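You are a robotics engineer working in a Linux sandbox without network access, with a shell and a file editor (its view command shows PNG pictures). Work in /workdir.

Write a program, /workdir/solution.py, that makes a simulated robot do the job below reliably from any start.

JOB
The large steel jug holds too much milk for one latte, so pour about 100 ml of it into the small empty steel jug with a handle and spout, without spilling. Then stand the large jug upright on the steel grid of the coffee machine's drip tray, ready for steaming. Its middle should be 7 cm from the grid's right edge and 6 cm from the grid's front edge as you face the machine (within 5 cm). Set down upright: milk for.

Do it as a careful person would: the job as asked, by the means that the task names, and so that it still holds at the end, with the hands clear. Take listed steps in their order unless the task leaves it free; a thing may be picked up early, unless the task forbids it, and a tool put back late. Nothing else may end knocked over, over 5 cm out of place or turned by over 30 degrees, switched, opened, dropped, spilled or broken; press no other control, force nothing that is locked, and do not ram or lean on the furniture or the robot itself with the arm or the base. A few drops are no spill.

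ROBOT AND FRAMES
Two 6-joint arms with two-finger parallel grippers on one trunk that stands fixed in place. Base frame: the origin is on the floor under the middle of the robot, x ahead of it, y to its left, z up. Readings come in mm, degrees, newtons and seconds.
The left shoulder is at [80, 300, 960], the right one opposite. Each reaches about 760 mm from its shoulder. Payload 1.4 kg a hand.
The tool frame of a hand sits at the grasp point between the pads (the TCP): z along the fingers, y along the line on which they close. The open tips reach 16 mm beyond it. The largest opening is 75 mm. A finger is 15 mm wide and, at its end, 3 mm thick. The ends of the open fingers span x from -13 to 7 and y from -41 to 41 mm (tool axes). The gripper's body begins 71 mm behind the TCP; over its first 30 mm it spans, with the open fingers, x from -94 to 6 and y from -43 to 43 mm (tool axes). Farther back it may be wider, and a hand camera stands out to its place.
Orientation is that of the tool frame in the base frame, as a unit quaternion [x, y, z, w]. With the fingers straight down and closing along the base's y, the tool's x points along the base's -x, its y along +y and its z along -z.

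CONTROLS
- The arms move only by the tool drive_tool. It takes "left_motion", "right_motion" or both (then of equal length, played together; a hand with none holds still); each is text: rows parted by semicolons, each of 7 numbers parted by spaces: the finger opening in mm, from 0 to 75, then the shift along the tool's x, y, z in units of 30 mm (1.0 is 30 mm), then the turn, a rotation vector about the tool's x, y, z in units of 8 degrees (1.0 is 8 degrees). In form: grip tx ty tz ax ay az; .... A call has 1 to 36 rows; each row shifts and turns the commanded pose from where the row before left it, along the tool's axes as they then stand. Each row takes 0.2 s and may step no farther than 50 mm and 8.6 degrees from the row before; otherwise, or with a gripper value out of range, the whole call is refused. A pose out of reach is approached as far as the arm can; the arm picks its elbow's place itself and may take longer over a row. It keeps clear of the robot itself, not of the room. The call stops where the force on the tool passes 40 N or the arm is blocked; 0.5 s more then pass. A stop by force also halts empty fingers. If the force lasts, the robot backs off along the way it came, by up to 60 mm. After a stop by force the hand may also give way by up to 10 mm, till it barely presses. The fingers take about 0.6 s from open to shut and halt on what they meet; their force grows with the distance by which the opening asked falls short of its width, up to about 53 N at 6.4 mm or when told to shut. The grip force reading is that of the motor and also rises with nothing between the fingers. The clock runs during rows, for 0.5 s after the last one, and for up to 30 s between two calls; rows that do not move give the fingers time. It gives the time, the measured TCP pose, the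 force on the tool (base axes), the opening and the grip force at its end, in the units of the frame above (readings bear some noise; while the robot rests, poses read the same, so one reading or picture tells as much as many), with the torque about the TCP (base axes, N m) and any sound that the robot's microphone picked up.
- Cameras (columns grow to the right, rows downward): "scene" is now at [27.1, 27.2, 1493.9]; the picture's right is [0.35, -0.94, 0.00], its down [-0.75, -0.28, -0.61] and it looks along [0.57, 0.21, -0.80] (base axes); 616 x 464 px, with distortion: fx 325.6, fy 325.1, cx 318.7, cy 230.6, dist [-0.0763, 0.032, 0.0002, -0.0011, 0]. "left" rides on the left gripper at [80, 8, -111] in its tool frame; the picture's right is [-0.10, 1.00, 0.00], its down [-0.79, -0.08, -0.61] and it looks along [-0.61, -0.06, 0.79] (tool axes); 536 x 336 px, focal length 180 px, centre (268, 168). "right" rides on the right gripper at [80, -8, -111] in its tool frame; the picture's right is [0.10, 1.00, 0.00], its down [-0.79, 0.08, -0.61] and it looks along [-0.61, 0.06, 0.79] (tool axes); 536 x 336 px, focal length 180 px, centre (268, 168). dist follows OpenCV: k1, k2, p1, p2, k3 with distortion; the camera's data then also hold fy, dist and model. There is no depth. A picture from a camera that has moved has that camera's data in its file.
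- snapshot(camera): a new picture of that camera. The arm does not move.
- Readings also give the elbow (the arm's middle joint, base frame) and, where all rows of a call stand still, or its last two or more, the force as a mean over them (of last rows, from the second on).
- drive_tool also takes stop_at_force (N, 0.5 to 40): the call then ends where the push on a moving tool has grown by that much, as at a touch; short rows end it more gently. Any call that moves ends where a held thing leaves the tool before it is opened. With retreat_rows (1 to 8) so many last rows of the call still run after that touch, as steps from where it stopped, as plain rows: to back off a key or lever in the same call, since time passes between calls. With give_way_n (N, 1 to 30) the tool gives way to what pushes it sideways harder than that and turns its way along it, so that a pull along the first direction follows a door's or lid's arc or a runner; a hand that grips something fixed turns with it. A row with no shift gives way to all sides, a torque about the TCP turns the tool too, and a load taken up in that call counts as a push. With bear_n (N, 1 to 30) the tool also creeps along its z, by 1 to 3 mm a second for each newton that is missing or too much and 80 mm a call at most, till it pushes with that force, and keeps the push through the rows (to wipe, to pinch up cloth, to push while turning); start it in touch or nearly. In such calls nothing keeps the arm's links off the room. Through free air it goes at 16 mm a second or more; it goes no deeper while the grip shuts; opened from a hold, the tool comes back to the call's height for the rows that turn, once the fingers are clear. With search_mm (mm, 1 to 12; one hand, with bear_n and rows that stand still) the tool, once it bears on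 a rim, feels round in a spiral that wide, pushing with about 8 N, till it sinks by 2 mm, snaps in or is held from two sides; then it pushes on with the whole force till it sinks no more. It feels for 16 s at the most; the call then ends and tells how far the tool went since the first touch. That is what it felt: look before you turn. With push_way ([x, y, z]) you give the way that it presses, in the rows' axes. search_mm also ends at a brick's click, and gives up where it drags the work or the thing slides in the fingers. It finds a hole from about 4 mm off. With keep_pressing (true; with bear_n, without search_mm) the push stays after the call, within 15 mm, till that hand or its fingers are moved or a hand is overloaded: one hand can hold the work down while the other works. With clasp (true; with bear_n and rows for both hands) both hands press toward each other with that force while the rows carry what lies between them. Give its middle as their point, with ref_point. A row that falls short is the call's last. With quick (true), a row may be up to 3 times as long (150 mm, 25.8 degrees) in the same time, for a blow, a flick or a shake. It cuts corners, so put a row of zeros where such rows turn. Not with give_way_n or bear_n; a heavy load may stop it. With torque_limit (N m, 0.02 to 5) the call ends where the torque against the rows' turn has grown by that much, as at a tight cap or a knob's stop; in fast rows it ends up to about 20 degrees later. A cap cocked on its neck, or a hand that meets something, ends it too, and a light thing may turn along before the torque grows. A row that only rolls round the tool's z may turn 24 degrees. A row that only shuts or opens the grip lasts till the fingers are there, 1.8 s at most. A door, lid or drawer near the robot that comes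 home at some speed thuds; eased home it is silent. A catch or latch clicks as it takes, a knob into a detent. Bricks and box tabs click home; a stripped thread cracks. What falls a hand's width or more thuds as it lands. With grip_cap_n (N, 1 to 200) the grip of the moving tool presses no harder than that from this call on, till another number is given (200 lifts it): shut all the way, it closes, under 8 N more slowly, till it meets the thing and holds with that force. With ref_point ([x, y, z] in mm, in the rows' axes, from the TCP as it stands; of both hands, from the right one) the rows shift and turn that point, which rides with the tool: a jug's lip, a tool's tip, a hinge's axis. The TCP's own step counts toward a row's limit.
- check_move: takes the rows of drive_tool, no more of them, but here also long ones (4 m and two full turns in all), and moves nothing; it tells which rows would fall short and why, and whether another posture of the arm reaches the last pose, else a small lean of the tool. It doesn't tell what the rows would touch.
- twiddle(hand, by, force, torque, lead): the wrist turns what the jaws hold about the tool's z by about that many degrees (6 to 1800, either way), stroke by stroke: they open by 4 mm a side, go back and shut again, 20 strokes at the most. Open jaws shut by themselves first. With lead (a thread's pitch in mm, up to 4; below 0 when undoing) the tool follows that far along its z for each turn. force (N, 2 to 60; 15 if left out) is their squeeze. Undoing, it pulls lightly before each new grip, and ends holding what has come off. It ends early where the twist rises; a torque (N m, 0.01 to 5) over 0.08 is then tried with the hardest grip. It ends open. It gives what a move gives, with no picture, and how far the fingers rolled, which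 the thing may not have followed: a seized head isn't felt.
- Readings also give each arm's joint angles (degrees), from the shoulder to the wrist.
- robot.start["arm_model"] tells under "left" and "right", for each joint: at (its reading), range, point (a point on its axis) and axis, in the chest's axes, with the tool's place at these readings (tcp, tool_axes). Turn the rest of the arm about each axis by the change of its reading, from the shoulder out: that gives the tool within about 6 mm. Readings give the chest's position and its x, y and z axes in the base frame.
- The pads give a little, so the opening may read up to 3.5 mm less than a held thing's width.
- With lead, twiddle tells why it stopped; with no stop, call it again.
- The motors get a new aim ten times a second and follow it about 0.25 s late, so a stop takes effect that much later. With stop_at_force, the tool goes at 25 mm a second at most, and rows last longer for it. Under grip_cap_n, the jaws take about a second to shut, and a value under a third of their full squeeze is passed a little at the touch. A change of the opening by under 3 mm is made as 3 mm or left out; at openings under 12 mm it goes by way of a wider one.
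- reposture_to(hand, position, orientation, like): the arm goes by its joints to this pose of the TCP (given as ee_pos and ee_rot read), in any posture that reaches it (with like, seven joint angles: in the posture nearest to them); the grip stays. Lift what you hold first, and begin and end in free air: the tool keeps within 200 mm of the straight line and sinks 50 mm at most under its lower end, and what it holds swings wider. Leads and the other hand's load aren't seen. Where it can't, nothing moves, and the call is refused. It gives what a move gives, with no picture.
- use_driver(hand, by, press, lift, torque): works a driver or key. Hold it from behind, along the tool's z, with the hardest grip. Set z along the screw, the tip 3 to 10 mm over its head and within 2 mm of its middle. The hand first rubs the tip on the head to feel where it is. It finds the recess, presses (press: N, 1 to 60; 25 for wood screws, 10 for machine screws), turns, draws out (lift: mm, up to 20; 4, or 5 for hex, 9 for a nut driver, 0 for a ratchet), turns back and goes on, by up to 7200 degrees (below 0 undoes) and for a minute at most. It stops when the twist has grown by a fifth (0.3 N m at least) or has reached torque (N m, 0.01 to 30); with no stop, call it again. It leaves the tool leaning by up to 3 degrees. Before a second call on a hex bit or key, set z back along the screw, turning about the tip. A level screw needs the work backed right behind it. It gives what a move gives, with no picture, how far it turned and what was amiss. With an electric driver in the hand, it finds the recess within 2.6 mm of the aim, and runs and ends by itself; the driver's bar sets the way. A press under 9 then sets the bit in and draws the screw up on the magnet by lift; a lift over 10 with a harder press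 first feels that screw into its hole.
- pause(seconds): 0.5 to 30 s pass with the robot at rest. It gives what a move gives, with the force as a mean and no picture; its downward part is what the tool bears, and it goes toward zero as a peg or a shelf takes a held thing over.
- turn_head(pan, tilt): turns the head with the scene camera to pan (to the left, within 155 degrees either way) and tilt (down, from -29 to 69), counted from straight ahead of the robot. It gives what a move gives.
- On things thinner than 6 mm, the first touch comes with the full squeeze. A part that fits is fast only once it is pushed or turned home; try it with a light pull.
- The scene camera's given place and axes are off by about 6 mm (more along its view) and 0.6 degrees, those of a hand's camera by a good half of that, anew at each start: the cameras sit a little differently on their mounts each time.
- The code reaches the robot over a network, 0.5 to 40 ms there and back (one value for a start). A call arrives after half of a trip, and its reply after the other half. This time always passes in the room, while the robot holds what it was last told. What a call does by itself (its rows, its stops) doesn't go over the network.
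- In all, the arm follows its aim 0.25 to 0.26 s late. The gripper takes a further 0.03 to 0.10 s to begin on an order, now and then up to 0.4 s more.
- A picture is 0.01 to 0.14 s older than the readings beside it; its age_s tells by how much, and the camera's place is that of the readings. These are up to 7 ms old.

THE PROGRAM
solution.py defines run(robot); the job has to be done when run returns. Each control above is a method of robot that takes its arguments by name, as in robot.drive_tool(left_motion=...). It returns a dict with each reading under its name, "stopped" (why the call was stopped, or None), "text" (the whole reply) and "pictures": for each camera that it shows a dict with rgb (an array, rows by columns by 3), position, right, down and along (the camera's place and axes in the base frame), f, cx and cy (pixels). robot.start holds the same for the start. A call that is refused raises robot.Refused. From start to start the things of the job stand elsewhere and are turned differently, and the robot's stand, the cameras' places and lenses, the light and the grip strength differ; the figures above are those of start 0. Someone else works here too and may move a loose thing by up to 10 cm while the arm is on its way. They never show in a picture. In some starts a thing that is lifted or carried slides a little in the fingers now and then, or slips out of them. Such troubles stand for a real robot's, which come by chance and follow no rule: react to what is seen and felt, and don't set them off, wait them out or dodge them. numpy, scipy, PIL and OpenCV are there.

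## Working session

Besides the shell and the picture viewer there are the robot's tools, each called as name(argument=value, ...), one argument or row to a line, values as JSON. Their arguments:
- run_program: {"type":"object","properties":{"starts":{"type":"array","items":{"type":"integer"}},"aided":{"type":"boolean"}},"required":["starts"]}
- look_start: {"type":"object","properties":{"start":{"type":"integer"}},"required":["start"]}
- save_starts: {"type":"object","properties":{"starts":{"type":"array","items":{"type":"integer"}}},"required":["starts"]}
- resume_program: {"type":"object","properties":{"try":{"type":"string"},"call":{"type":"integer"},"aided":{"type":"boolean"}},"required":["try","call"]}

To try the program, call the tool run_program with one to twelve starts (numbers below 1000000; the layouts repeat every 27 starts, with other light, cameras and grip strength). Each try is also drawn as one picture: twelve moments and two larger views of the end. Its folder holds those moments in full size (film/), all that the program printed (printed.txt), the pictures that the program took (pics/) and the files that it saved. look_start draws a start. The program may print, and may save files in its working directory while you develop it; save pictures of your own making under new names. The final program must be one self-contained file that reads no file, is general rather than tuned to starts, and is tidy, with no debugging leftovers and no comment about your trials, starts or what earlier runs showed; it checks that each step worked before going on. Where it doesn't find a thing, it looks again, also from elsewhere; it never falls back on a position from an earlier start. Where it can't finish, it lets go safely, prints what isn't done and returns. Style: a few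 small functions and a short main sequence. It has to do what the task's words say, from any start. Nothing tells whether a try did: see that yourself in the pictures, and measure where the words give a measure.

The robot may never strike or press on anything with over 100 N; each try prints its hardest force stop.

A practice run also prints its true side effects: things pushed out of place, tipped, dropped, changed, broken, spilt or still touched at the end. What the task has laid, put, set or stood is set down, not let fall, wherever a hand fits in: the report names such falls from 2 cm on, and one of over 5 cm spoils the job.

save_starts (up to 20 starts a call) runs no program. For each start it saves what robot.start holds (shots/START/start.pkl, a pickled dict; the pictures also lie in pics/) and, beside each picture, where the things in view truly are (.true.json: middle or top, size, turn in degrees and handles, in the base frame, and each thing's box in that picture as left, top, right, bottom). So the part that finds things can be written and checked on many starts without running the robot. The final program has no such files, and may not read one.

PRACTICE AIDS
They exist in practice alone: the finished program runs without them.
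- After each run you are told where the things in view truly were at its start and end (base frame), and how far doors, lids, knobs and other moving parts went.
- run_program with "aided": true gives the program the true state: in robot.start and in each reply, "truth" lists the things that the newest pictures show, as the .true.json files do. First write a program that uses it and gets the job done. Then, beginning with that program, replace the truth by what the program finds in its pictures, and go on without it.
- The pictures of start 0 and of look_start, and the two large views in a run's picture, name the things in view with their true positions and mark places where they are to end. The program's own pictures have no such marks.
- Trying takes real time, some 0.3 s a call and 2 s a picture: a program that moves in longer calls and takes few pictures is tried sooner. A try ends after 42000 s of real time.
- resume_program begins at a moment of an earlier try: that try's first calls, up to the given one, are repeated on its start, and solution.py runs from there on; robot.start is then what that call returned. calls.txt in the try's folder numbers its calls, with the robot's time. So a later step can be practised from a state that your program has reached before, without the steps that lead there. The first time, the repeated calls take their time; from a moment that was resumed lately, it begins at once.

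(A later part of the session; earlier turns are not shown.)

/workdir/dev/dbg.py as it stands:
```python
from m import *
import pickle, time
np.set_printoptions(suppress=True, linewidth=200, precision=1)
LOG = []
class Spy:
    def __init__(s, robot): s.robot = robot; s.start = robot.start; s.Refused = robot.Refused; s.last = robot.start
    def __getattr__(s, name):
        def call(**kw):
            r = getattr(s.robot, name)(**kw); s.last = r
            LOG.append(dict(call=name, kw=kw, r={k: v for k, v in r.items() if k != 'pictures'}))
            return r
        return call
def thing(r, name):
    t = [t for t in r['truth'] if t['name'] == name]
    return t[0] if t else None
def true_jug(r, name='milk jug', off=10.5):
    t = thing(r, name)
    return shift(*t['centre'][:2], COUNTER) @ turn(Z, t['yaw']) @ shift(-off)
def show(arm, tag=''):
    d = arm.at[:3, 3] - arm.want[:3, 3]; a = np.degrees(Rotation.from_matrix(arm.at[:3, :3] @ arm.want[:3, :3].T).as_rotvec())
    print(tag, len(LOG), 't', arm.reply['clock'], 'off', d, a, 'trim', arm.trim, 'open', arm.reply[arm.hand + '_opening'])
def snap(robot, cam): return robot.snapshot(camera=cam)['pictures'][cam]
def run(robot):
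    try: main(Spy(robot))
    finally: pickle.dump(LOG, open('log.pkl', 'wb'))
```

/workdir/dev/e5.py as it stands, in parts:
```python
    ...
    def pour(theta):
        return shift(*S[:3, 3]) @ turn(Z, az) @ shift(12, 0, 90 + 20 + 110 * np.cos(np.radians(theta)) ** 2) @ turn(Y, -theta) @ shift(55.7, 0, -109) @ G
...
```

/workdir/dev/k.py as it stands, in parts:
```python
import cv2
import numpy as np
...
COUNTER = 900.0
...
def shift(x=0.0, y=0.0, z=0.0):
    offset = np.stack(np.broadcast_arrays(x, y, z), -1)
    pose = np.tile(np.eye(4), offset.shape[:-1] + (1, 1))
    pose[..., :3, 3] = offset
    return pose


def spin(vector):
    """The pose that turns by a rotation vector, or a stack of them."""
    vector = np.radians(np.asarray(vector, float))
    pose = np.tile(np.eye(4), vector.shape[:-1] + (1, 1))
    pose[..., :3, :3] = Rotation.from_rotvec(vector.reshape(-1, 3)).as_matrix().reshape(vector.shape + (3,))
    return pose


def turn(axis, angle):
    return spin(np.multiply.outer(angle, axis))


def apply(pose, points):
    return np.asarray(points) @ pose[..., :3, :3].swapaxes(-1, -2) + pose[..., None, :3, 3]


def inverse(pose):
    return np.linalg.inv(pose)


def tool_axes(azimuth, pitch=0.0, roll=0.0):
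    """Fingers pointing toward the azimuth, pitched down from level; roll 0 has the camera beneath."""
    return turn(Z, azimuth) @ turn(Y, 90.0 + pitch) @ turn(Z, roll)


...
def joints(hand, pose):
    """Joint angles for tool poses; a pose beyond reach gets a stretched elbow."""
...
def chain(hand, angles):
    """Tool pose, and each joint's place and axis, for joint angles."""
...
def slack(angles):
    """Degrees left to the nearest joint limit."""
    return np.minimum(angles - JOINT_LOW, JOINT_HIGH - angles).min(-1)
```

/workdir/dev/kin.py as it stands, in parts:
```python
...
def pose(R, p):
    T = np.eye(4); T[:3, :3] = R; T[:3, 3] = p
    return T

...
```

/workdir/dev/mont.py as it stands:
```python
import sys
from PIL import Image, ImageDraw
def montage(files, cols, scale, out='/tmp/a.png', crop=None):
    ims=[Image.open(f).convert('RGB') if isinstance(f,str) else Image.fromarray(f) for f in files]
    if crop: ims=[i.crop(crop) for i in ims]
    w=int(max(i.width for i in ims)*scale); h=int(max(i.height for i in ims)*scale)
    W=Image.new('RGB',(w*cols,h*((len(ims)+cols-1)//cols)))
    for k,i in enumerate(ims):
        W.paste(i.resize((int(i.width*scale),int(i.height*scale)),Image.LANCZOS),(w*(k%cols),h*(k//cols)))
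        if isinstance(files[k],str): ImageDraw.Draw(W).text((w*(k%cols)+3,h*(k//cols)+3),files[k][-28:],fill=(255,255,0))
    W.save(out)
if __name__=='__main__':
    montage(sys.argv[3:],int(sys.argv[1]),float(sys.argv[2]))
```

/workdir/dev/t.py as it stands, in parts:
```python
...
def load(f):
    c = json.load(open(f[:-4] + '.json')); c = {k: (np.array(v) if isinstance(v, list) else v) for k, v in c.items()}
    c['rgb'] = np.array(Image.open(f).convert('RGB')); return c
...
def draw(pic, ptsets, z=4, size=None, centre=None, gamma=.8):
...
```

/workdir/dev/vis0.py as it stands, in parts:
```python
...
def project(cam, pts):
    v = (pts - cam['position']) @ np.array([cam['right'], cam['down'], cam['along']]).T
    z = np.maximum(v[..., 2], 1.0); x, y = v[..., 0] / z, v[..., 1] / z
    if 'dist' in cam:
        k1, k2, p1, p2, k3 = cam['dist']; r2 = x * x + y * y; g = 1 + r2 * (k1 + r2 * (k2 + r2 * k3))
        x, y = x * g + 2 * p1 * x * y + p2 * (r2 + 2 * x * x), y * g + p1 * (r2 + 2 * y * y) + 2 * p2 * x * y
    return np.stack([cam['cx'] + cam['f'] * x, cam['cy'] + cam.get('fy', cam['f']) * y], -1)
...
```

View /tmp/a.png

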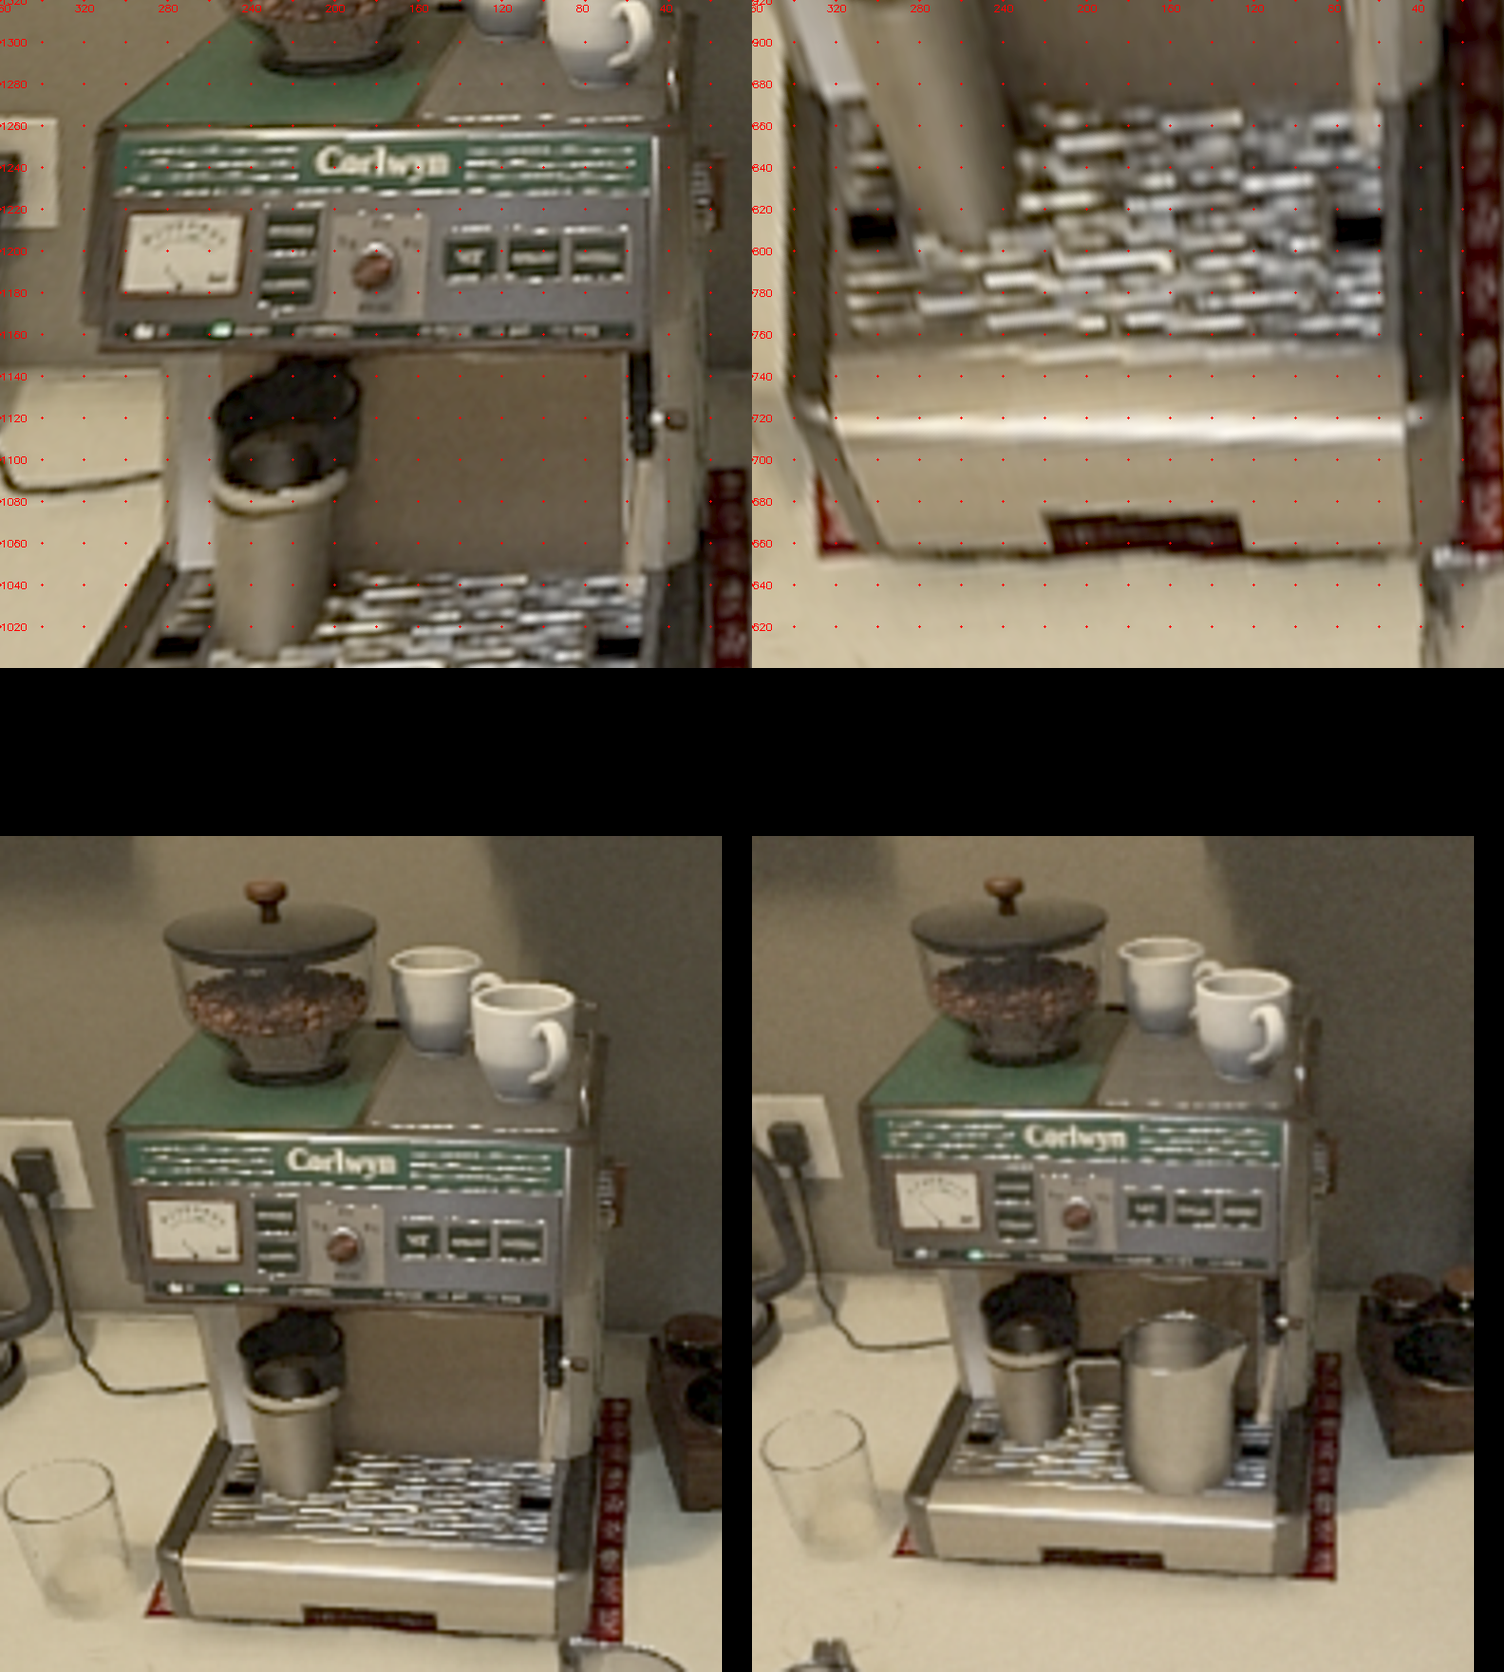

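```bash
cd /workdir/dev && cat > v.py <<'E'
from k import *


# ---------------------------------------------------------------- shapes

# A jug's frame has its origin under its axis and x toward the handle; the small jug is the large one scaled.
SMALL = np.diag([0.82, 0.82, 0.82, 1.0])
LIP = np.array([-55.7, 0.0, 109.0])
# The machine's frame has its origin on the grid's front right corner, x to the back and y to the left.
GRID_HEIGHT = COUNTER + 61
MACHINE_EDGES = [
    [(-30, 0, -4), (-30, 268, -4)], [(-32, -22, -59), (-32, 290, -59)], [(118, 0, 0), (118, 160, 0)],
    [(118, 0, 0), (-28, 0, 0), (-32, 0, -55)], [(100, 268, 0), (-28, 268, 0), (-32, 268, -55)],
    [(-32, 84, -57), (-32, 84, -41), (-32, 184, -41), (-32, 184, -57)],
    [(9, 0, 186), (9, 268, 186)], [(9, 0, 294), (9, 268, 294)],
    [(9, 202, 214), (9, 260, 214), (9, 260, 252), (9, 202, 252), (9, 202, 214)]]


def ring(radius, azimuth, height):
    azimuth = np.radians(azimuth)
    return np.stack(np.broadcast_arrays(radius * np.cos(azimuth), radius * np.sin(azimuth), height), -1)


def wall_radius(height):
    return np.interp(height, [6, 50, 95], [44.0, 41.3, 39.3])


def rim(around):
    spout = np.exp(-((180 - np.abs(around)) / 17.4) ** 3)
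    return ring(41.2 + 14.5 * spout, around, 105.2 + 4.1 * spout)


def body_curves(eye):
    """The sides and the foot of a jug as they show from a point in its frame."""
    facing, height = np.degrees(np.arctan2(eye[1], eye[0])), np.linspace(6, 95, 14)
    radius = wall_radius(height)
    half = np.degrees(np.arccos(np.clip((radius - 0.053 * (eye[2] - height)) / np.hypot(*eye[:2]), -1, 1)))
    return [ring(radius, facing + half, height), ring(radius, facing - half, height),
            ring(43.3, facing + np.linspace(-0.9, 0.9, 20) * half[0], 1.5)]


def handle_curves():
    bend = np.linspace(0, np.pi / 2, 4)
    profile = np.r_[np.linspace([42, 0, 97], [64.5, 0, 96.4], 6),
                    np.c_[67.6 + 8.5 * np.sin(bend), 0 * bend, 87.9 + 8.5 * np.cos(bend)],
                    np.linspace([76.1, 0, 84], [72.4, 0, 27], 10)]
    return [profile + 8.9 * Y, profile - 8.9 * Y, np.linspace([72.4, -6, 27], [72.4, 6, 27], 4)]


def strokes(curves):
    """The points of some curves and their tangents."""
    return np.vstack(curves), np.vstack([np.gradient(curve, axis=0) for curve in curves])


def bare_jug_outline(eye, more=()):
    """The visible edges of a jug without its handle, which the fingers cover when it is held."""
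    points, tangents = strokes([rim(np.r_[-180:-140:3.0, -140:140:7.0, 140:181:3.0]), *body_curves(eye), *more])
    toward = (eye - points) / np.linalg.norm(eye - points, axis=1)[:, None]
    x, y, z = (points[:, None] + toward[:, None] * np.arange(6, 130, 4)[:, None]).T
    behind = ((np.hypot(x, y) < 42.5 - 0.06 * z) & (z > 0) & (z < 103)).any(0)
    under_spout = (points[:, 0] < -30) & (points[:, 2] > 45) & (points[:, 2] < 100)
    return points[~behind & ~under_spout], tangents[~behind & ~under_spout]


def jug_outline(eye):
    return bare_jug_outline(eye, handle_curves())


def machine_outline(eye):
    return strokes([np.linspace(a, b, int(np.linalg.norm(np.subtract(a, b)) / 10) + 3)[1:-1]
                    for edge in MACHINE_EDGES for a, b in zip(edge, edge[1:])])


# ---------------------------------------------------------------- seeing

class View:
    """A picture with its camera, and how strongly edges of twelve directions run through each pixel."""

    def __init__(self, picture):
        self.picture, self.eye = picture, np.array(picture["position"], float)
        self.grey = np.log(picture["rgb"].astype(np.float32).mean(2) + 12)
        gx, gy, gxx, gxy, gyy = (gaussian_filter(self.grey, 1.0, order=order)
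                                 for order in [(0, 1), (1, 0), (0, 2), (1, 1), (2, 0)])
        angle = np.arange(12, dtype=np.float32)[:, None, None] * np.float32(np.pi / 12)
        c, s = np.cos(angle), np.sin(angle)
        strength = np.hypot(c * gx + s * gy, c * c * gxx + 2 * c * s * gxy + s * s * gyy)
        strength /= strength + 0.04
        self.edges = {0: strength - 0.7 * np.roll(strength, 6, 0)}
        for blur in (1, 2, 4):
            self.edges[blur] = np.array([cv2.GaussianBlur(layer, (0, 0), blur) for layer in self.edges[0]])

    def pixels(self, points):
        camera = self.picture
        seen = (points - self.eye) @ np.array([camera["right"], camera["down"], camera["along"]]).T
        depth = np.maximum(seen[..., 2], 1.0)
        x, y = seen[..., 0] / depth, seen[..., 1] / depth
        k1, k2, p1, p2, k3 = camera.get("dist", np.zeros(5))
        r2 = np.minimum(x * x + y * y, 2.0)
        gain = 1 + r2 * (k1 + r2 * (k2 + r2 * k3))
        x, y = x * gain + 2 * p1 * x * y + p2 * (r2 + 2 * x * x), y * gain + p1 * (r2 + 2 * y * y) + 2 * p2 * x * y
        return camera["cx"] + camera["f"] * x, camera["cy"] + camera.get("fy", camera["f"]) * y

    def brightness(self, points):
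        return map_coordinates(self.grey, self.pixels(points)[::-1], order=1, mode="nearest")

    def match(self, poses, outline, blur):
        """How well an outline lies on the picture's edges at each pose."""
        points, tangents = outline
        u, v = self.pixels(apply(poses, points))
        u2, v2 = self.pixels(apply(poses, points + 0.1 * tangents))
        layer = np.round(np.arctan2(u2 - u, v - v2) * 12 / np.pi) % 12
        return map_coordinates(self.edges[blur], [layer, v, u], order=1, cval=0.1).mean(-1)

    def eye_in(self, pose):
        return apply(inverse(pose), [self.eye])[0]

    def fit(self, shape, guess, spread, blurs=(4, 4, 2, 2, 2, 2, 1, 1, 1, 1, 0, 0, 0, 0, 0)):
        """The best pose of a shape and its match; spread is how far the guess may be off, in shifts and turns."""
        random, middle = np.random.default_rng(0), apply(guess, [70 * Z])[0]

        def moved(change):
            change = change * spread
            return shift(*(middle + change[..., :3]).T) @ spin(change[..., 3:]) @ shift(*-middle) @ guess

        mean, covariance = np.zeros(6), np.eye(6)
        for index, blur in enumerate(blurs):
            outline = shape(self.eye_in(moved(mean)))
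            changes = random.multivariate_normal(mean, covariance, 1500 if index < 2 else 400)
            scores = self.match(moved(changes), outline, blur) - 0.002 * np.square(changes).sum(1)
            best = changes[np.argsort(-scores)[:30]]
            mean, covariance = best.mean(0), 1.4 * np.cov(best.T) + 1e-4 * np.eye(6)
        return moved(mean), self.match(moved(mean), outline, 0)


def grid(*axes):
    return [values.ravel() for values in np.meshgrid(*axes)]


def jug_candidates(view, scale, xs, ys):
    """Places on the counter where a jug of this scale fits the picture, each with its match."""
    x, y = grid(xs, ys)
    facing = np.degrees(np.arctan2(view.eye[1] - y, view.eye[0] - x))
    round_part = strokes([ring(41.2, np.arange(0, 360, 9), 105.2), *body_curves(np.array([500, 0, 600]))])
    scores = view.match(shift(x, y, COUNTER) @ turn(Z, facing) @ scale, round_part, 1)
    found = []
    for _ in range(4):
        peak = scores.argmax()
        scores[np.hypot(x - x[peak], y - y[peak]) < 40] = -1
        near = shift(*grid(x[peak] + np.arange(-12, 13, 4), y[peak] + np.arange(-6, 7, 3), COUNTER))
        trials = []
        for yaw in np.arange(0, 360, 8.0):
            poses = near @ turn(Z, yaw) @ scale
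            matches = view.match(poses, jug_outline(view.eye_in(poses[0])), 0)
            trials.append((matches.max(), poses[matches.argmax()]))
        guess = max(trials, key=lambda trial: trial[0])[1]
        found.append(view.fit(jug_outline, guess, [5, 5, 0, 0, 0, 6], (1, 1, 0, 0, 0)))
    return found


def find_machine(view):
    poses = shift(*grid(np.arange(640, 820, 8), np.arange(-500, 400, 6), GRID_HEIGHT))
    guess = poses[view.match(poses, machine_outline(None), 2).argmax()]
    return view.fit(machine_outline, guess, [10, 10, 0, 0, 0, 1.5], (2, 2, 1, 1, 1, 0, 0))
E
cat >> t.py <<'E'
def project(pic, p):
    v = View.__new__(View); v.picture = pic; v.eye = np.array(pic['position'], float); return np.stack(v.pixels(p), -1)
def ol(view, shape, T): return apply(T, shape(view.eye_in(T))[0])
def yaw_of(T): return np.degrees(np.arctan2(T[1, 0], T[0, 0]))
def truth(s): return dict(truth=json.load(open(f'/workdir/shots/{s % 27}/pics/000_scene.true.json'))['things'])
E
cat > an5.py <<'E'
from t import *
ims=[];mi=[]
for s in range(12):
    pic=load(f'../runs/006_start{s}/pics/005_scene.png'); t0=time.time(); V=View(pic); tr=truth(s)
    M,sc=find_machine(V); gy=thing(tr,'brewing spot')['top'][1]
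    line_=f'{s} M {M[:2,3]-[731,gy-75]} {yaw_of(M):.1f} {sc:.2f} |'
    if s in (0,1,3,5): mi.append(draw(pic,[ol(V,machine_outline,M)],600))
    for name,scale,off in (('milk jug',np.eye(4),10.5),('small milk jug',SMALL,9)):
        T=true_jug(tr,name,off); c=sorted(jug_candidates(V,scale,np.arange(350,720,5),np.arange(-480,480,5)),key=lambda c:-c[1])
        F=c[0][0]; line_+=f' {F[:2,3]-T[:2,3]} {(yaw_of(F)-yaw_of(T)+180)%360-180:.0f} {c[0][1]:.2f} next {c[1][1]:.2f} {c[1][0][:2,3].round()} |'
        ims.append(draw(pic,[ol(V,jug_outline,F)],290))
    print(line_,round(time.time()-t0,1))
montage(ims,6,1); montage(mi,3,1,out='/tmp/b.png')
E
python an5.py
```

```text
0 M [11.3 13.9] 2.1 0.48 | [16.6 10. ] 2 0.45 next 0.32 [566. 263.] | [ 8.4 14.4] 1 0.41 next 0.34 [ 730. -339.] | 1.8
1 M [24.8  1.8] 0.5 0.53 | [21.2 -2.4] -1 0.41 next 0.31 [564. -63.] | [22.2  3.3] -3 0.43 next 0.30 [ 437. -187.] | 1.6
2 M [-1.3  5.5] 0.4 0.47 | [2.9 7.7] 1 0.40 next 0.31 [ 676. -318.] | [ 1.6 11.5] 3 0.45 next 0.32 [ 710. -342.] | 1.6
3 M [10.5 -0.7] 0.8 0.46 | [15.4  0.6] -2 0.42 next 0.31 [727.  90.] | [12.  3.] 2 0.46 next 0.33 [ 727. -348.] | 1.6
4 M [16.9  3.8] 0.7 0.53 | [15.8  1.1] 3 0.44 next 0.30 [ 696. -331.] | [11.   8.7] 2 0.40 next 0.33 [ 729. -352.] | 1.7
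5 M [25.1 18.8] 0.3 0.45 | [20.1 14.8] 3 0.34 next 0.31 [406. 263.] | [17.8 19. ] 1 0.40 next 0.34 [ 725. -343.] | 1.6
6 M [1.9 7.6] 0.8 0.49 | [6.  5.7] -5 0.43 next 0.34 [726.  97.] | [ 4.6 14.8] 2 0.36 next 0.33 [ 713. -352.] | 1.7
7 M [-19.3  -7.4] -0.4 0.43 | [-4.3 -0.6] 2 0.46 next 0.31 [ 668. -318.] | [-9.3 -9.2] -3 0.47 next 0.34 [474. -47.] | 1.6
8 M [ 2.5 -0.8] 0.4 0.49 | [6.9 3.3] 1 0.45 next 0.38 [555. 173.] | [7.  4.5] -1 0.44 next 0.33 [ 706. -403.] | 1.6
9 M [-8.   6.3] -0.3 0.46 | [-1.  7.] -2 0.43 next 0.34 [730.  98.] | [-3.3  9.8] 2 0.43 next 0.34 [730.  90.] | 1.7
10 M [12.1 -0. ] 0.4 0.51 | [17.6  0.5] -0 0.40 next 0.29 [ 692. -330.] | [16.7  5.3] 1 0.43 next 0.32 [ 728. -355.] | 1.7
11 M [4.4 6.4] 0.4 0.47 | [6.8 6.3] -0 0.43 next 0.32 [723.  48.] | [7.2 7.6] -2 0.42 next 0.32 [ 706. -391.] | 1.7
```

View /tmp/a.png

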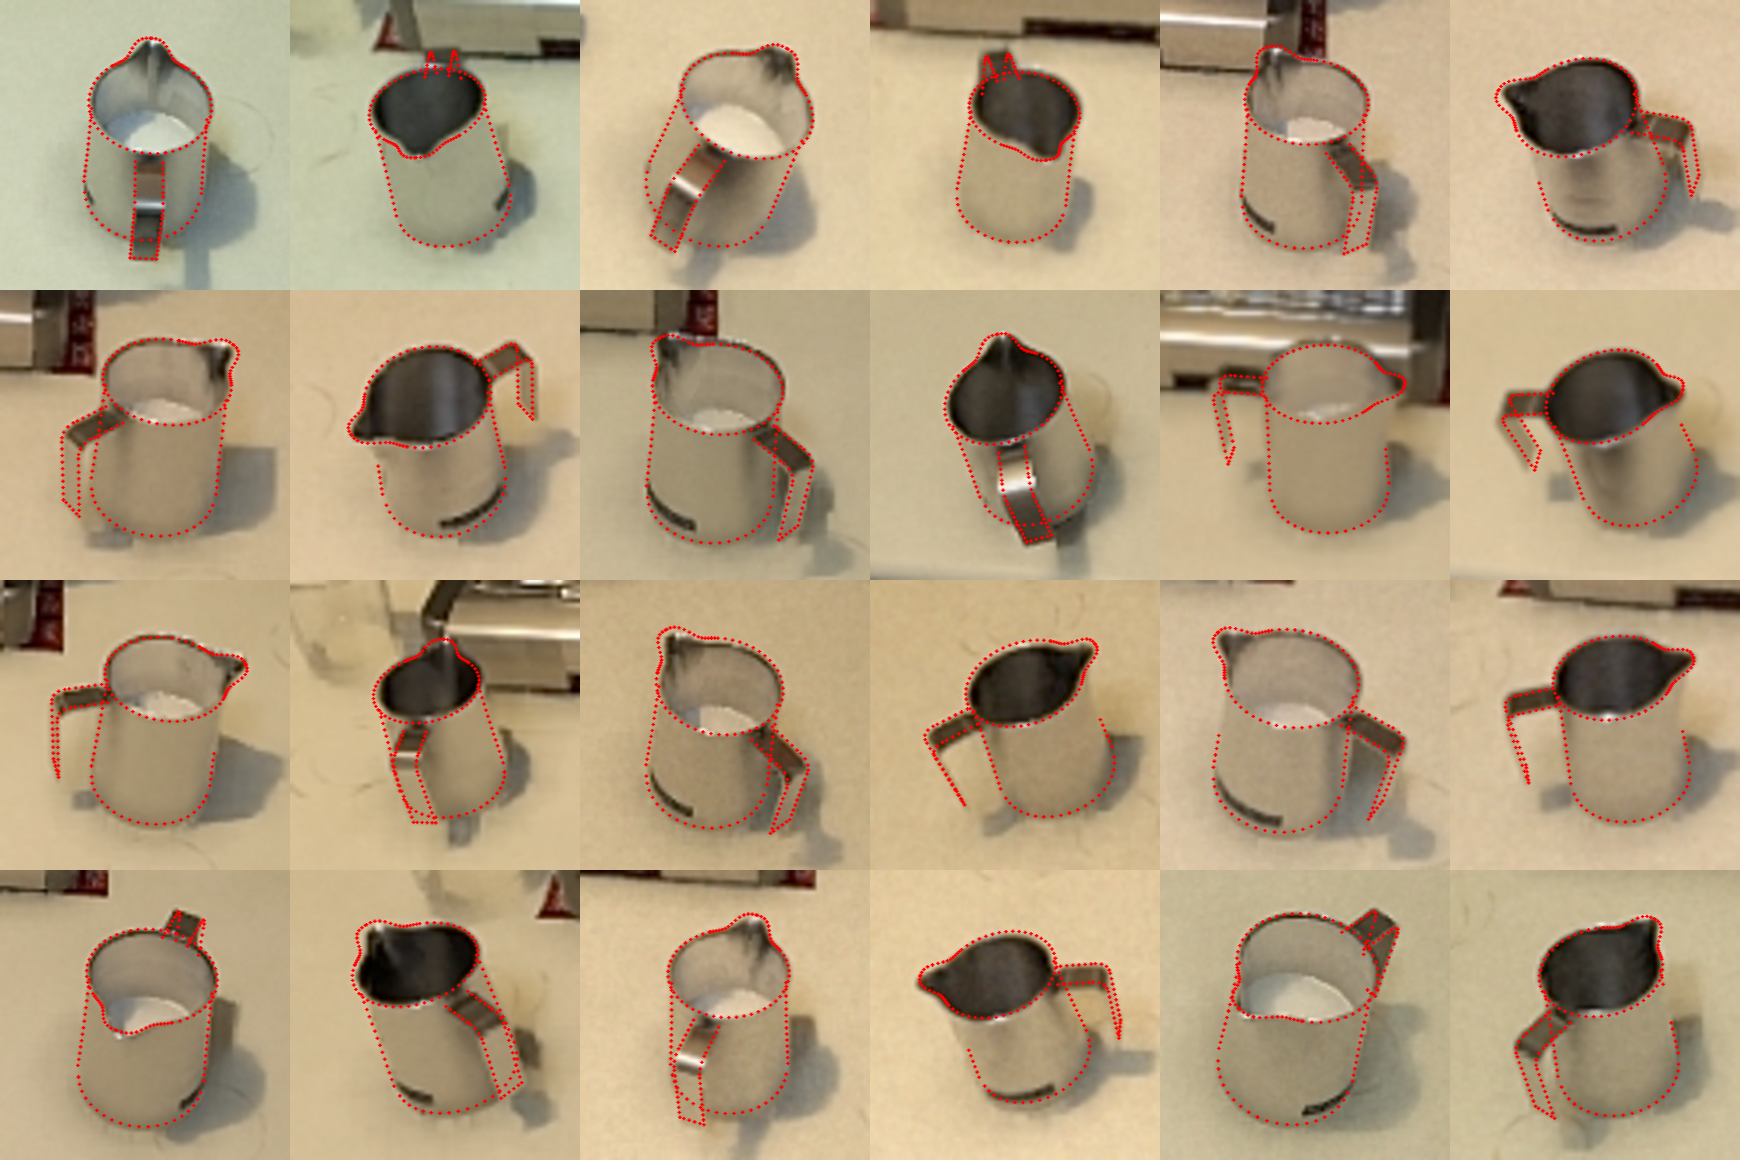

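View /tmp/b.png

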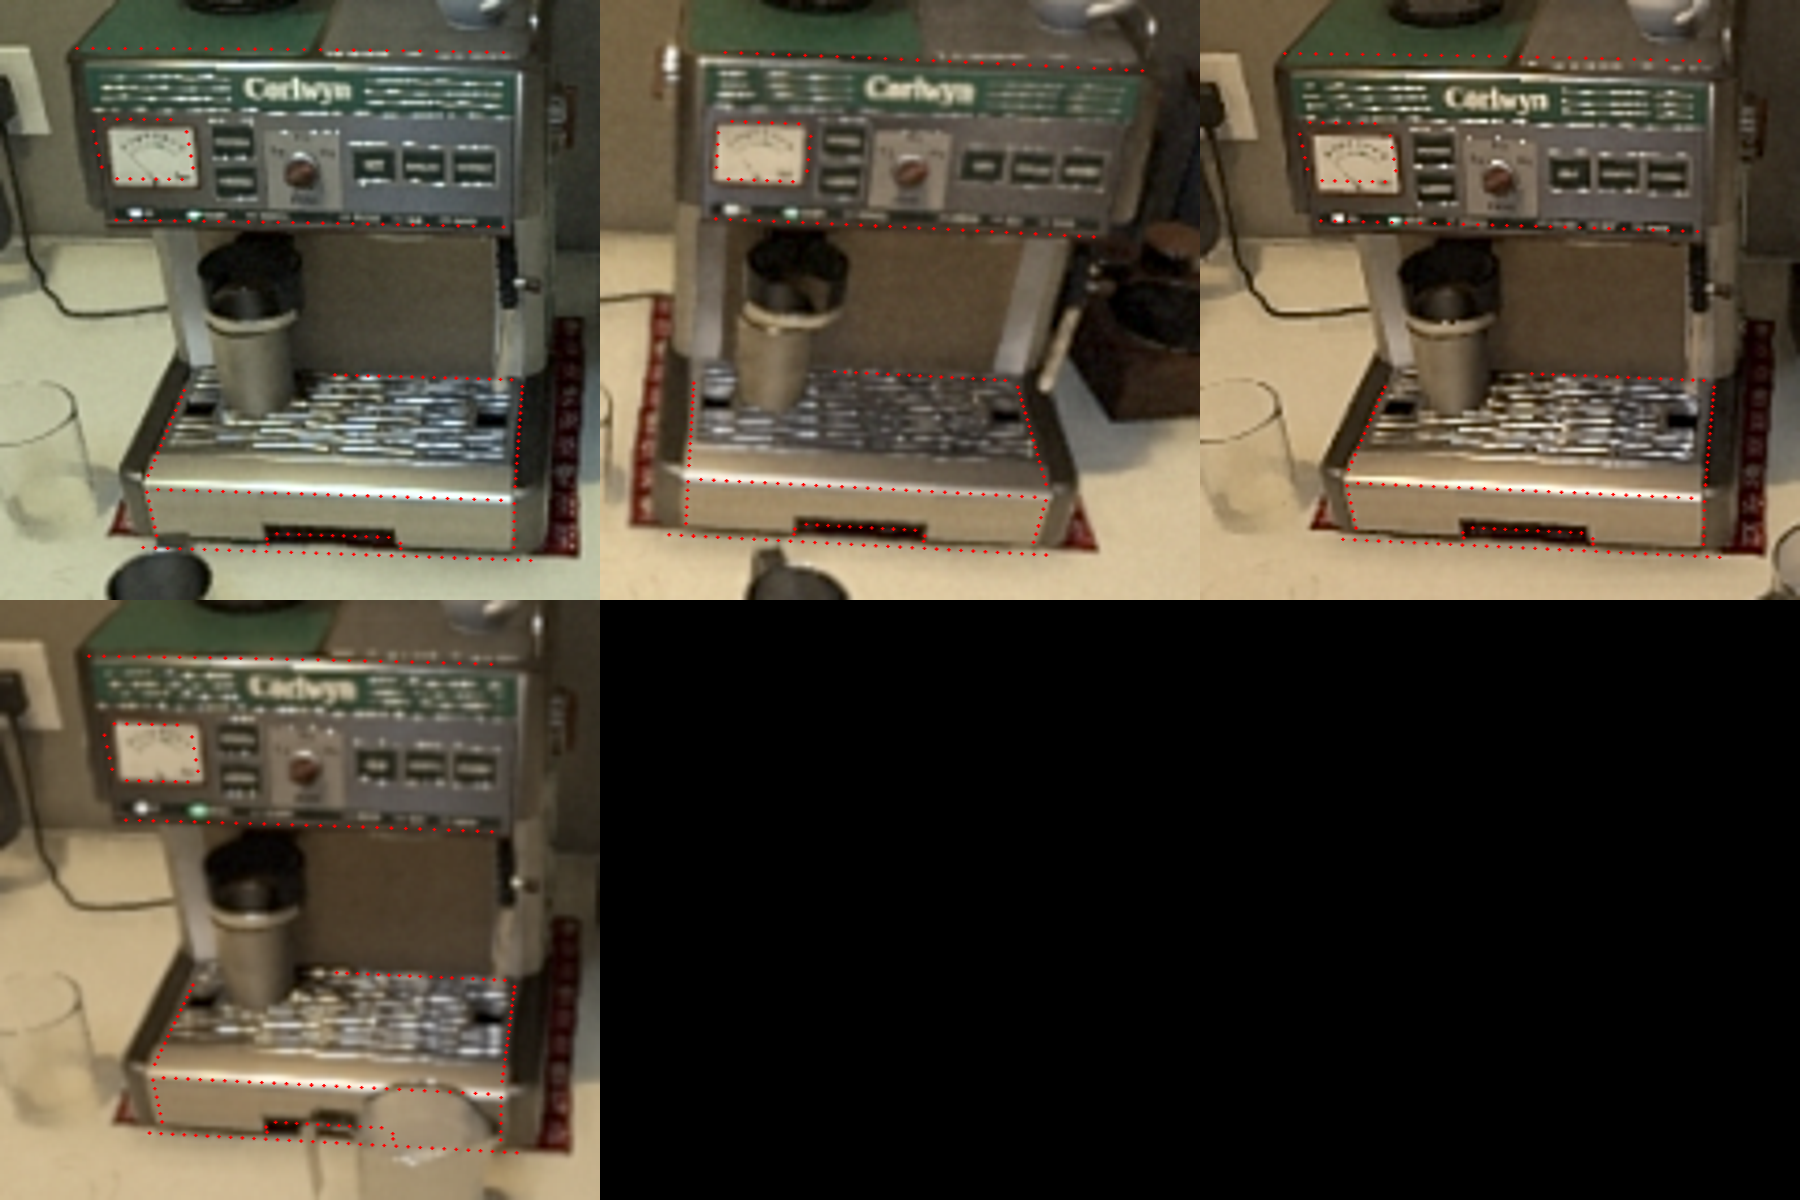

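```bash
cd /workdir/dev && cat > p.py <<'E'
from v import *


# ---------------------------------------------------------------- planning

Grasp = namedtuple("Grasp", "hand tool")  # the tool's pose in the jug's frame
Room = namedtuple("Room", "eye machine small")

# Obstacles are upright prisms with rounded corners: x, y and z ranges, and the radius.
MACHINE_SOLIDS = [(-32, 300, -25, 293, -61, -12, 0), (120, 300, -25, 293, 0, 450, 0), (-5, 300, -25, 293, 182, 450, 0),
                  (66, 66, 75, 75, 158, 190, 40), (26, 26, 7, 7, 70, 190, 8), (76, 76, 204, 204, 0, 190, 34),
                  (-30, 300, 293, 900, -61, 60, 0), (-30, 300, -600, -60, -61, 40, 0)]
SMALL_SOLIDS = [(0, 0, 0, 0, 0, 88, 36), (30, 60, -4, 4, 20, 81, 5), (-40, -30, 0, 0, 65, 90, 7)]
BASE_SOLIDS = [(320, 2000, -2000, 2000, 0, COUNTER - 15, 0), (-100, 30, -130, 130, 0, 1600, 50)]
# The hand and the held jug are sets of balls: x, y, z and the radius.
HAND_BALLS = np.array([(x, side * y, z, r) for side in (1, -1) for x, y, z, r in
                       [(0, 20, 4, 12), (-12, 26, -24, 22), (-36, 28, -60, 36), (-44, 20, -95, 42)]]
                      + [(-44, 0, -135, 38), (87, 0, -120, 18), (50, 0, -130, 14), (10, 0, -140, 14)])
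JUG_BALLS = np.array([(*point, 8) for height in (10, 40, 70, 98)
                      for point in ring(wall_radius(height) - 6, np.arange(0, 360, 45), height)]
                     + [(-49, 0, 103, 7), (-41, 0, 86, 7), (70, 0, 32, 9), (72, 0, 62, 9)])
PINCH = np.array([52.0, 0.0, 95.0])
GRASPS = [Grasp(hand, shift(51 / np.cos(np.radians(slant)), 0, PINCH[2])
                @ tool_axes(side * (slant - 90), 0, -side * 90.0) @ shift(z=-2))
          for hand in SIDE for side in (1, -1) for slant in (2, 13, 24)]
AZIMUTHS = np.arange(0, 360, 12.0)


def distance(frame, solids, points):
    """From each point to the nearest of some prisms."""
    back = inverse(frame)
    local = points @ back[:3, :3].T + back[:3, 3]
    x, y, z = local[..., 0], local[..., 1], local[..., 2]
    return np.min([np.hypot(np.maximum(np.hypot(x - x.clip(x0, x1), y - y.clip(y0, y1)) - radius, 0),
                            z - z.clip(z0, z1)) for x0, x1, y0, y1, z0, z1, radius in solids], 0)


def clearance(room, centres, radii):
    gaps = np.minimum(distance(room.machine, MACHINE_SOLIDS, centres), distance(np.eye(4), BASE_SOLIDS, centres))
    return (np.minimum(gaps, distance(room.small, SMALL_SOLIDS, centres)) - radii).min(-1)


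def arm_balls(hand, angles):
    tool, places, _ = chain(hand, angles)
    elbow, wrist = places[..., 2:3, :], places[..., 3:4, :]
    forearm = elbow + np.linspace(0, 1, 5)[:, None] * (wrist - elbow)
    return (np.concatenate([apply(tool, HAND_BALLS[:, :3]), forearm, places[..., 4:5, :]], -2),
            np.r_[HAND_BALLS[:, 3], 55, 45, 40, 40, 45, 48])


def risk(room, hand, tools, jugs=None):
    """Grows as tool poses near a joint's limit or an obstacle; infinite where they can't be taken."""
    angles = joints(hand, tools)
    usable = slack(angles) > 7
    gap = clearance(room, *arm_balls(hand, angles[usable]))
    if jugs is not None:
        gap = np.minimum(gap, clearance(room, apply(jugs[usable], JUG_BALLS[:, :3]), JUG_BALLS[:, 3]))
    risks = np.full(usable.shape, np.inf)
    risks[usable] = np.where(gap > 6, (12 / slack(angles[usable])) ** 2 + (12 / np.maximum(gap, 6)) ** 2, np.inf)
    return risks


def carry_risk(room, grasp, jugs):
    return risk(room, grasp.hand, jugs @ grasp.tool, jugs)


def approach(tool):
    """The tool's poses on the way to a grasp: above, looking, before the handle and on it."""
    back = tool @ shift(z=-45)
    look = shift(z=90) @ tool @ shift(25, 0, -55)
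    return np.stack([shift(z=40) @ look, look, back, tool], -3)


def pick_risk(room, grasp, jugs):
    tools = approach(jugs @ grasp.tool)
    lifted = carry_risk(room, grasp, shift(z=np.array([10, 110])) @ jugs[..., None, :, :])
    return np.maximum(risk(room, grasp.hand, tools).max(-1), lifted.max(-1))


def pour_poses(small, azimuth, tilt, margin=14.0):
    """The jug tilted with its lip over the small one's mouth, as low as keeps the two apart."""
    tilted = shift(*small[:3, 3]) @ turn(Z, azimuth) @ shift(3, 0, 108) @ turn(Y, -np.asarray(tilt)) @ shift(*-LIP)
    raised = shift(z=np.arange(0, 130, 2.0)) @ tilted[..., None, :, :]
    gaps = (distance(small, SMALL_SOLIDS, apply(raised, JUG_BALLS[:, :3])) - JUG_BALLS[:, 3]).min(-1)
    return shift(z=2.0 * (gaps < margin).sum(-1)) @ tilted


def in_sight(room, grasp, jugs, targets):
    """Whether the head camera sees the targets past the arm that holds the jug."""
    centres, radii = arm_balls(grasp.hand, joints(grasp.hand, jugs @ grasp.tool))
    ray = (targets - room.eye)[..., None, :]
    along = (((centres - room.eye) * ray).sum(-1) / np.square(ray).sum(-1)).clip(0, 1)
    return (np.linalg.norm(room.eye + along[..., None] * ray - centres, axis=-1) > radii + 12).all(-1)


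def best(risks, options):
    return risks.min(), options[risks.argmin()]


def plan_pour(room, grasp):
    """The risk and the handle's azimuth of the best way to pour."""
    jugs = pour_poses(room.small, AZIMUTHS[:, None], [0, 30, 45, 60, 72.0])
    seen = (in_sight(room, grasp, jugs[:, 2], apply(jugs[:, 2], [105 * Z])[:, 0])
            & in_sight(room, grasp, jugs[:, 0], room.small[:3, 3] + 88 * Z))
    toward = room.eye[:2] - room.small[:2, 3]
    facing_away = jugs[:, 0, :2, 0] @ toward / np.linalg.norm(toward)
    height = apply(jugs[:, 2], [LIP])[:, 0, 2] - COUNTER - 108
    return best(carry_risk(room, grasp, jugs).max(-1) + 3 * ~seen + 0.5 * (facing_away + 0.4) ** 2 + height / 60, AZIMUTHS)


def plan_gauge(room, grasp):
    """The risk and the jug's pose of the best way to show its inside to the head camera."""
    ahead, sideways, azimuth = grid([225, 250], SIDE[grasp.hand] * np.array([0, 50]), AZIMUTHS)
    jugs = shift(room.eye[0] + ahead, room.eye[1] + sideways, room.eye[2] - 105 - 1.35 * np.hypot(ahead, sideways)) @ turn(Z, azimuth)
    seen = in_sight(room, grasp, jugs, jugs[:, :3, 3] + 105 * Z) & in_sight(room, grasp, jugs, jugs[:, :3, 3] + 10 * Z)
    return best(carry_risk(room, grasp, jugs) + 3 * ~seen + np.hypot(ahead, sideways) / 200 - 1, jugs)


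def plan_place(room, grasp):
    """The risk and the jug's pose of the best way to stand it on the grid."""
    left, azimuth = grid([72, 80, 88], AZIMUTHS)
    jugs = room.machine @ shift(52, left) @ turn(Z, azimuth)
    way_in = shift(np.arange(-140, 1, 20), 0, 14) @ jugs[:, None]
    way_out = risk(room, grasp.hand, jugs @ grasp.tool @ shift(z=-60))
    return best(np.maximum(carry_risk(room, grasp, way_in).max(-1), way_out) + np.abs(left - 72) / 60, jugs)


def plan_regrasps(room, jug, goal_risks, held=None):
    """The grasp to take next, and where to stand the jug with it if it can't do the job itself."""
    x, y, azimuth = grid([410, 470], jug[1, 3] + np.arange(-240, 241, 80), AZIMUTHS)
    stations = shift(x, y, COUNTER) @ turn(Z, azimuth)
    risks = np.array([pick_risk(room, grasp, stations) for grasp in GRASPS]) + np.abs(y - jug[1, 3]) / 800
    totals = np.array(goal_risks)
    for _ in range(2):
        onward = (risks + totals[:, None]).min(0) + 2
        totals = np.minimum(goal_risks, (risks + onward).min(1))
    if held is not None:
        return best(pick_risk(room, held, stations) + onward, stations)
    risk_now, index = best(np.array([pick_risk(room, grasp, jug) for grasp in GRASPS]) + totals, range(len(GRASPS)))
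    station = None if totals[index] == goal_risks[index] else stations[(risks[index] + onward).argmin()]
    return risk_now, GRASPS[index], station
E
sed -i 's/^import cv2/from collections import namedtuple\n\nimport cv2/' k.py
cat > an6.py <<'E'
from t import *
from p import *
import sys
def name(g): i=[k for k,h in enumerate(GRASPS) if h is g][0]; return f"{g.hand[0]}{'+-'[i//3%2]}{i%3}"
def room_of(s):
    tr=truth(s); gy=thing(tr,'brewing spot')['top'][1]
    return Room(np.array([35,8,1494.]),shift(731,gy-75,961),true_jug(tr,'small milk jug',9)), true_jug(tr)
def solve(room,J):
    P=[plan_pour(room,g) for g in GRASPS]; M=[plan_gauge(room,g) for g in GRASPS]; Q=[plan_place(room,g) for g in GRASPS]
    goal=[p[0]+m[0]+min(q[0],6) for p,m,q in zip(P,M,Q)]; out=''
    for k in range(4):
        r,g,st=plan_regrasps(room,J,goal); i=[k for k,h in enumerate(GRASPS) if h is g][0]
        out+=f' {name(g)}({pick_risk(room,g,J):.1f})'
        if r==np.inf: return out+' FAIL'
        if st is None: return out+f' pour {P[i][0]:.1f}@{P[i][1]} gauge {M[i][0]:.1f}@{yaw_of(M[i][1]):.0f} place {Q[i][0]:.1f}@{yaw_of(Q[i][1]):.0f},{Q[i][1][1,3]-room.machine[1,3]:.0f} best {min(q[0] for q in Q):.1f}'
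        J=st; out+=f'->{st[:2,3].round()},{yaw_of(st):.0f}'
    return out
if __name__=='__main__':
  for s in range(27):
    room,J=room_of(s); t0=time.time(); print(s,solve(room,J),round(time.time()-t0,1))
E
python an6.py
```

```text
0  l-0(0.8) pour 1.4@312.0 gauge 3.4@180 place 0.9@-132,88 best 0.7 0.6
1  l+0(inf) FAIL 0.6
2  l+0(inf) FAIL 0.6
3  r+2(0.4)->[ 470. -127.],60 l+0(0.4) pour 1.2@60.0 gauge 0.3@24 place 0.7@120,88 best 0.7 0.7
4  l-0(0.5) pour 4.4@288.0 gauge 3.4@180 place 0.9@-132,88 best 0.7 0.6
5  l+0(inf) FAIL 0.6
6  l+0(1.2) pour 1.1@96.0 gauge 0.3@24 place 0.7@120,88 best 0.7 0.6
7  l-2(0.5)->[470. 119.],-48 r-2(0.4)->[410. -41.],12 l+0(0.4) pour 1.1@96.0 gauge 0.3@24 place 0.7@120,88 best 0.7 0.8
8  l-0(0.7) pour 1.5@300.0 gauge 3.4@180 place 0.9@-132,88 best 0.8 0.6
9  l+2(0.6) pour 1.9@84.0 gauge 0.3@0 place 1.5@96,80 best 0.7 0.6
10  r+1(0.4)->[ 470. -187.],60 l+0(0.5) pour 1.1@72.0 gauge 0.3@24 place 0.7@120,88 best 0.7 0.7
11  r-2(1.2)->[ 410. -172.],-12 l+0(0.6) pour 1.1@84.0 gauge 0.3@24 place 0.8@120,80 best 0.8 0.7
12  r-2(0.6)->[410.  22.],12 l+1(0.4) pour 1.1@96.0 gauge 0.3@12 place 0.9@108,88 best 0.7 0.7
13  r+2(0.4) pour 4.2@96.0 gauge 3.4@168 place 1.0@132,72 best 0.6 0.6
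14  l+0(1.9) pour 1.1@84.0 gauge 0.3@24 place inf@0,72 best inf 0.7
15  r-2(0.4)->[410.  92.],24 l+0(0.5) pour 1.3@96.0 gauge 0.3@24 place 0.8@120,80 best 0.8 0.7
16  l+0(inf) FAIL 0.6
17  r-2(0.7)->[410. -44.],12 l+0(0.4) pour 1.1@84.0 gauge 0.3@24 place 0.7@120,88 best 0.7 0.7
18  r+2(0.7)->[ 470. -123.],60 l+0(0.4) pour 1.2@60.0 gauge 0.3@24 place 0.7@120,88 best 0.7 0.7
19  l+0(0.6) pour 1.2@72.0 gauge 0.3@24 place 0.8@120,80 best 0.8 0.6
20  r-2(0.5)->[ 410. -146.],-12 l+0(0.6) pour 1.0@84.0 gauge 0.3@24 place 0.9@120,80 best 0.9 0.7
21  r-0(0.8)->[410. -36.],-12 l+1(0.7) pour 1.2@84.0 gauge 0.3@12 place 1.3@108,88 best 0.8 0.7
22  l+0(0.4) pour 1.1@96.0 gauge 0.3@24 place 0.7@120,88 best 0.7 0.6
23  r-2(1.1)->[470. -78.],0 l+0(0.5) pour 1.4@60.0 gauge 0.3@24 place 0.7@120,88 best 0.7 0.7
24  l-0(1.3) pour 1.2@312.0 gauge 3.4@180 place 0.9@-132,88 best 0.7 0.6
25  r+0(1.4)->[ 470. -154.],72 l+0(0.7) pour 1.1@108.0 gauge 0.3@24 place 0.7@120,88 best 0.7 0.7
26  l-0(0.4) pour 1.5@300.0 gauge 3.4@180 place 1.5@-144,72 best 0.9 0.7
```

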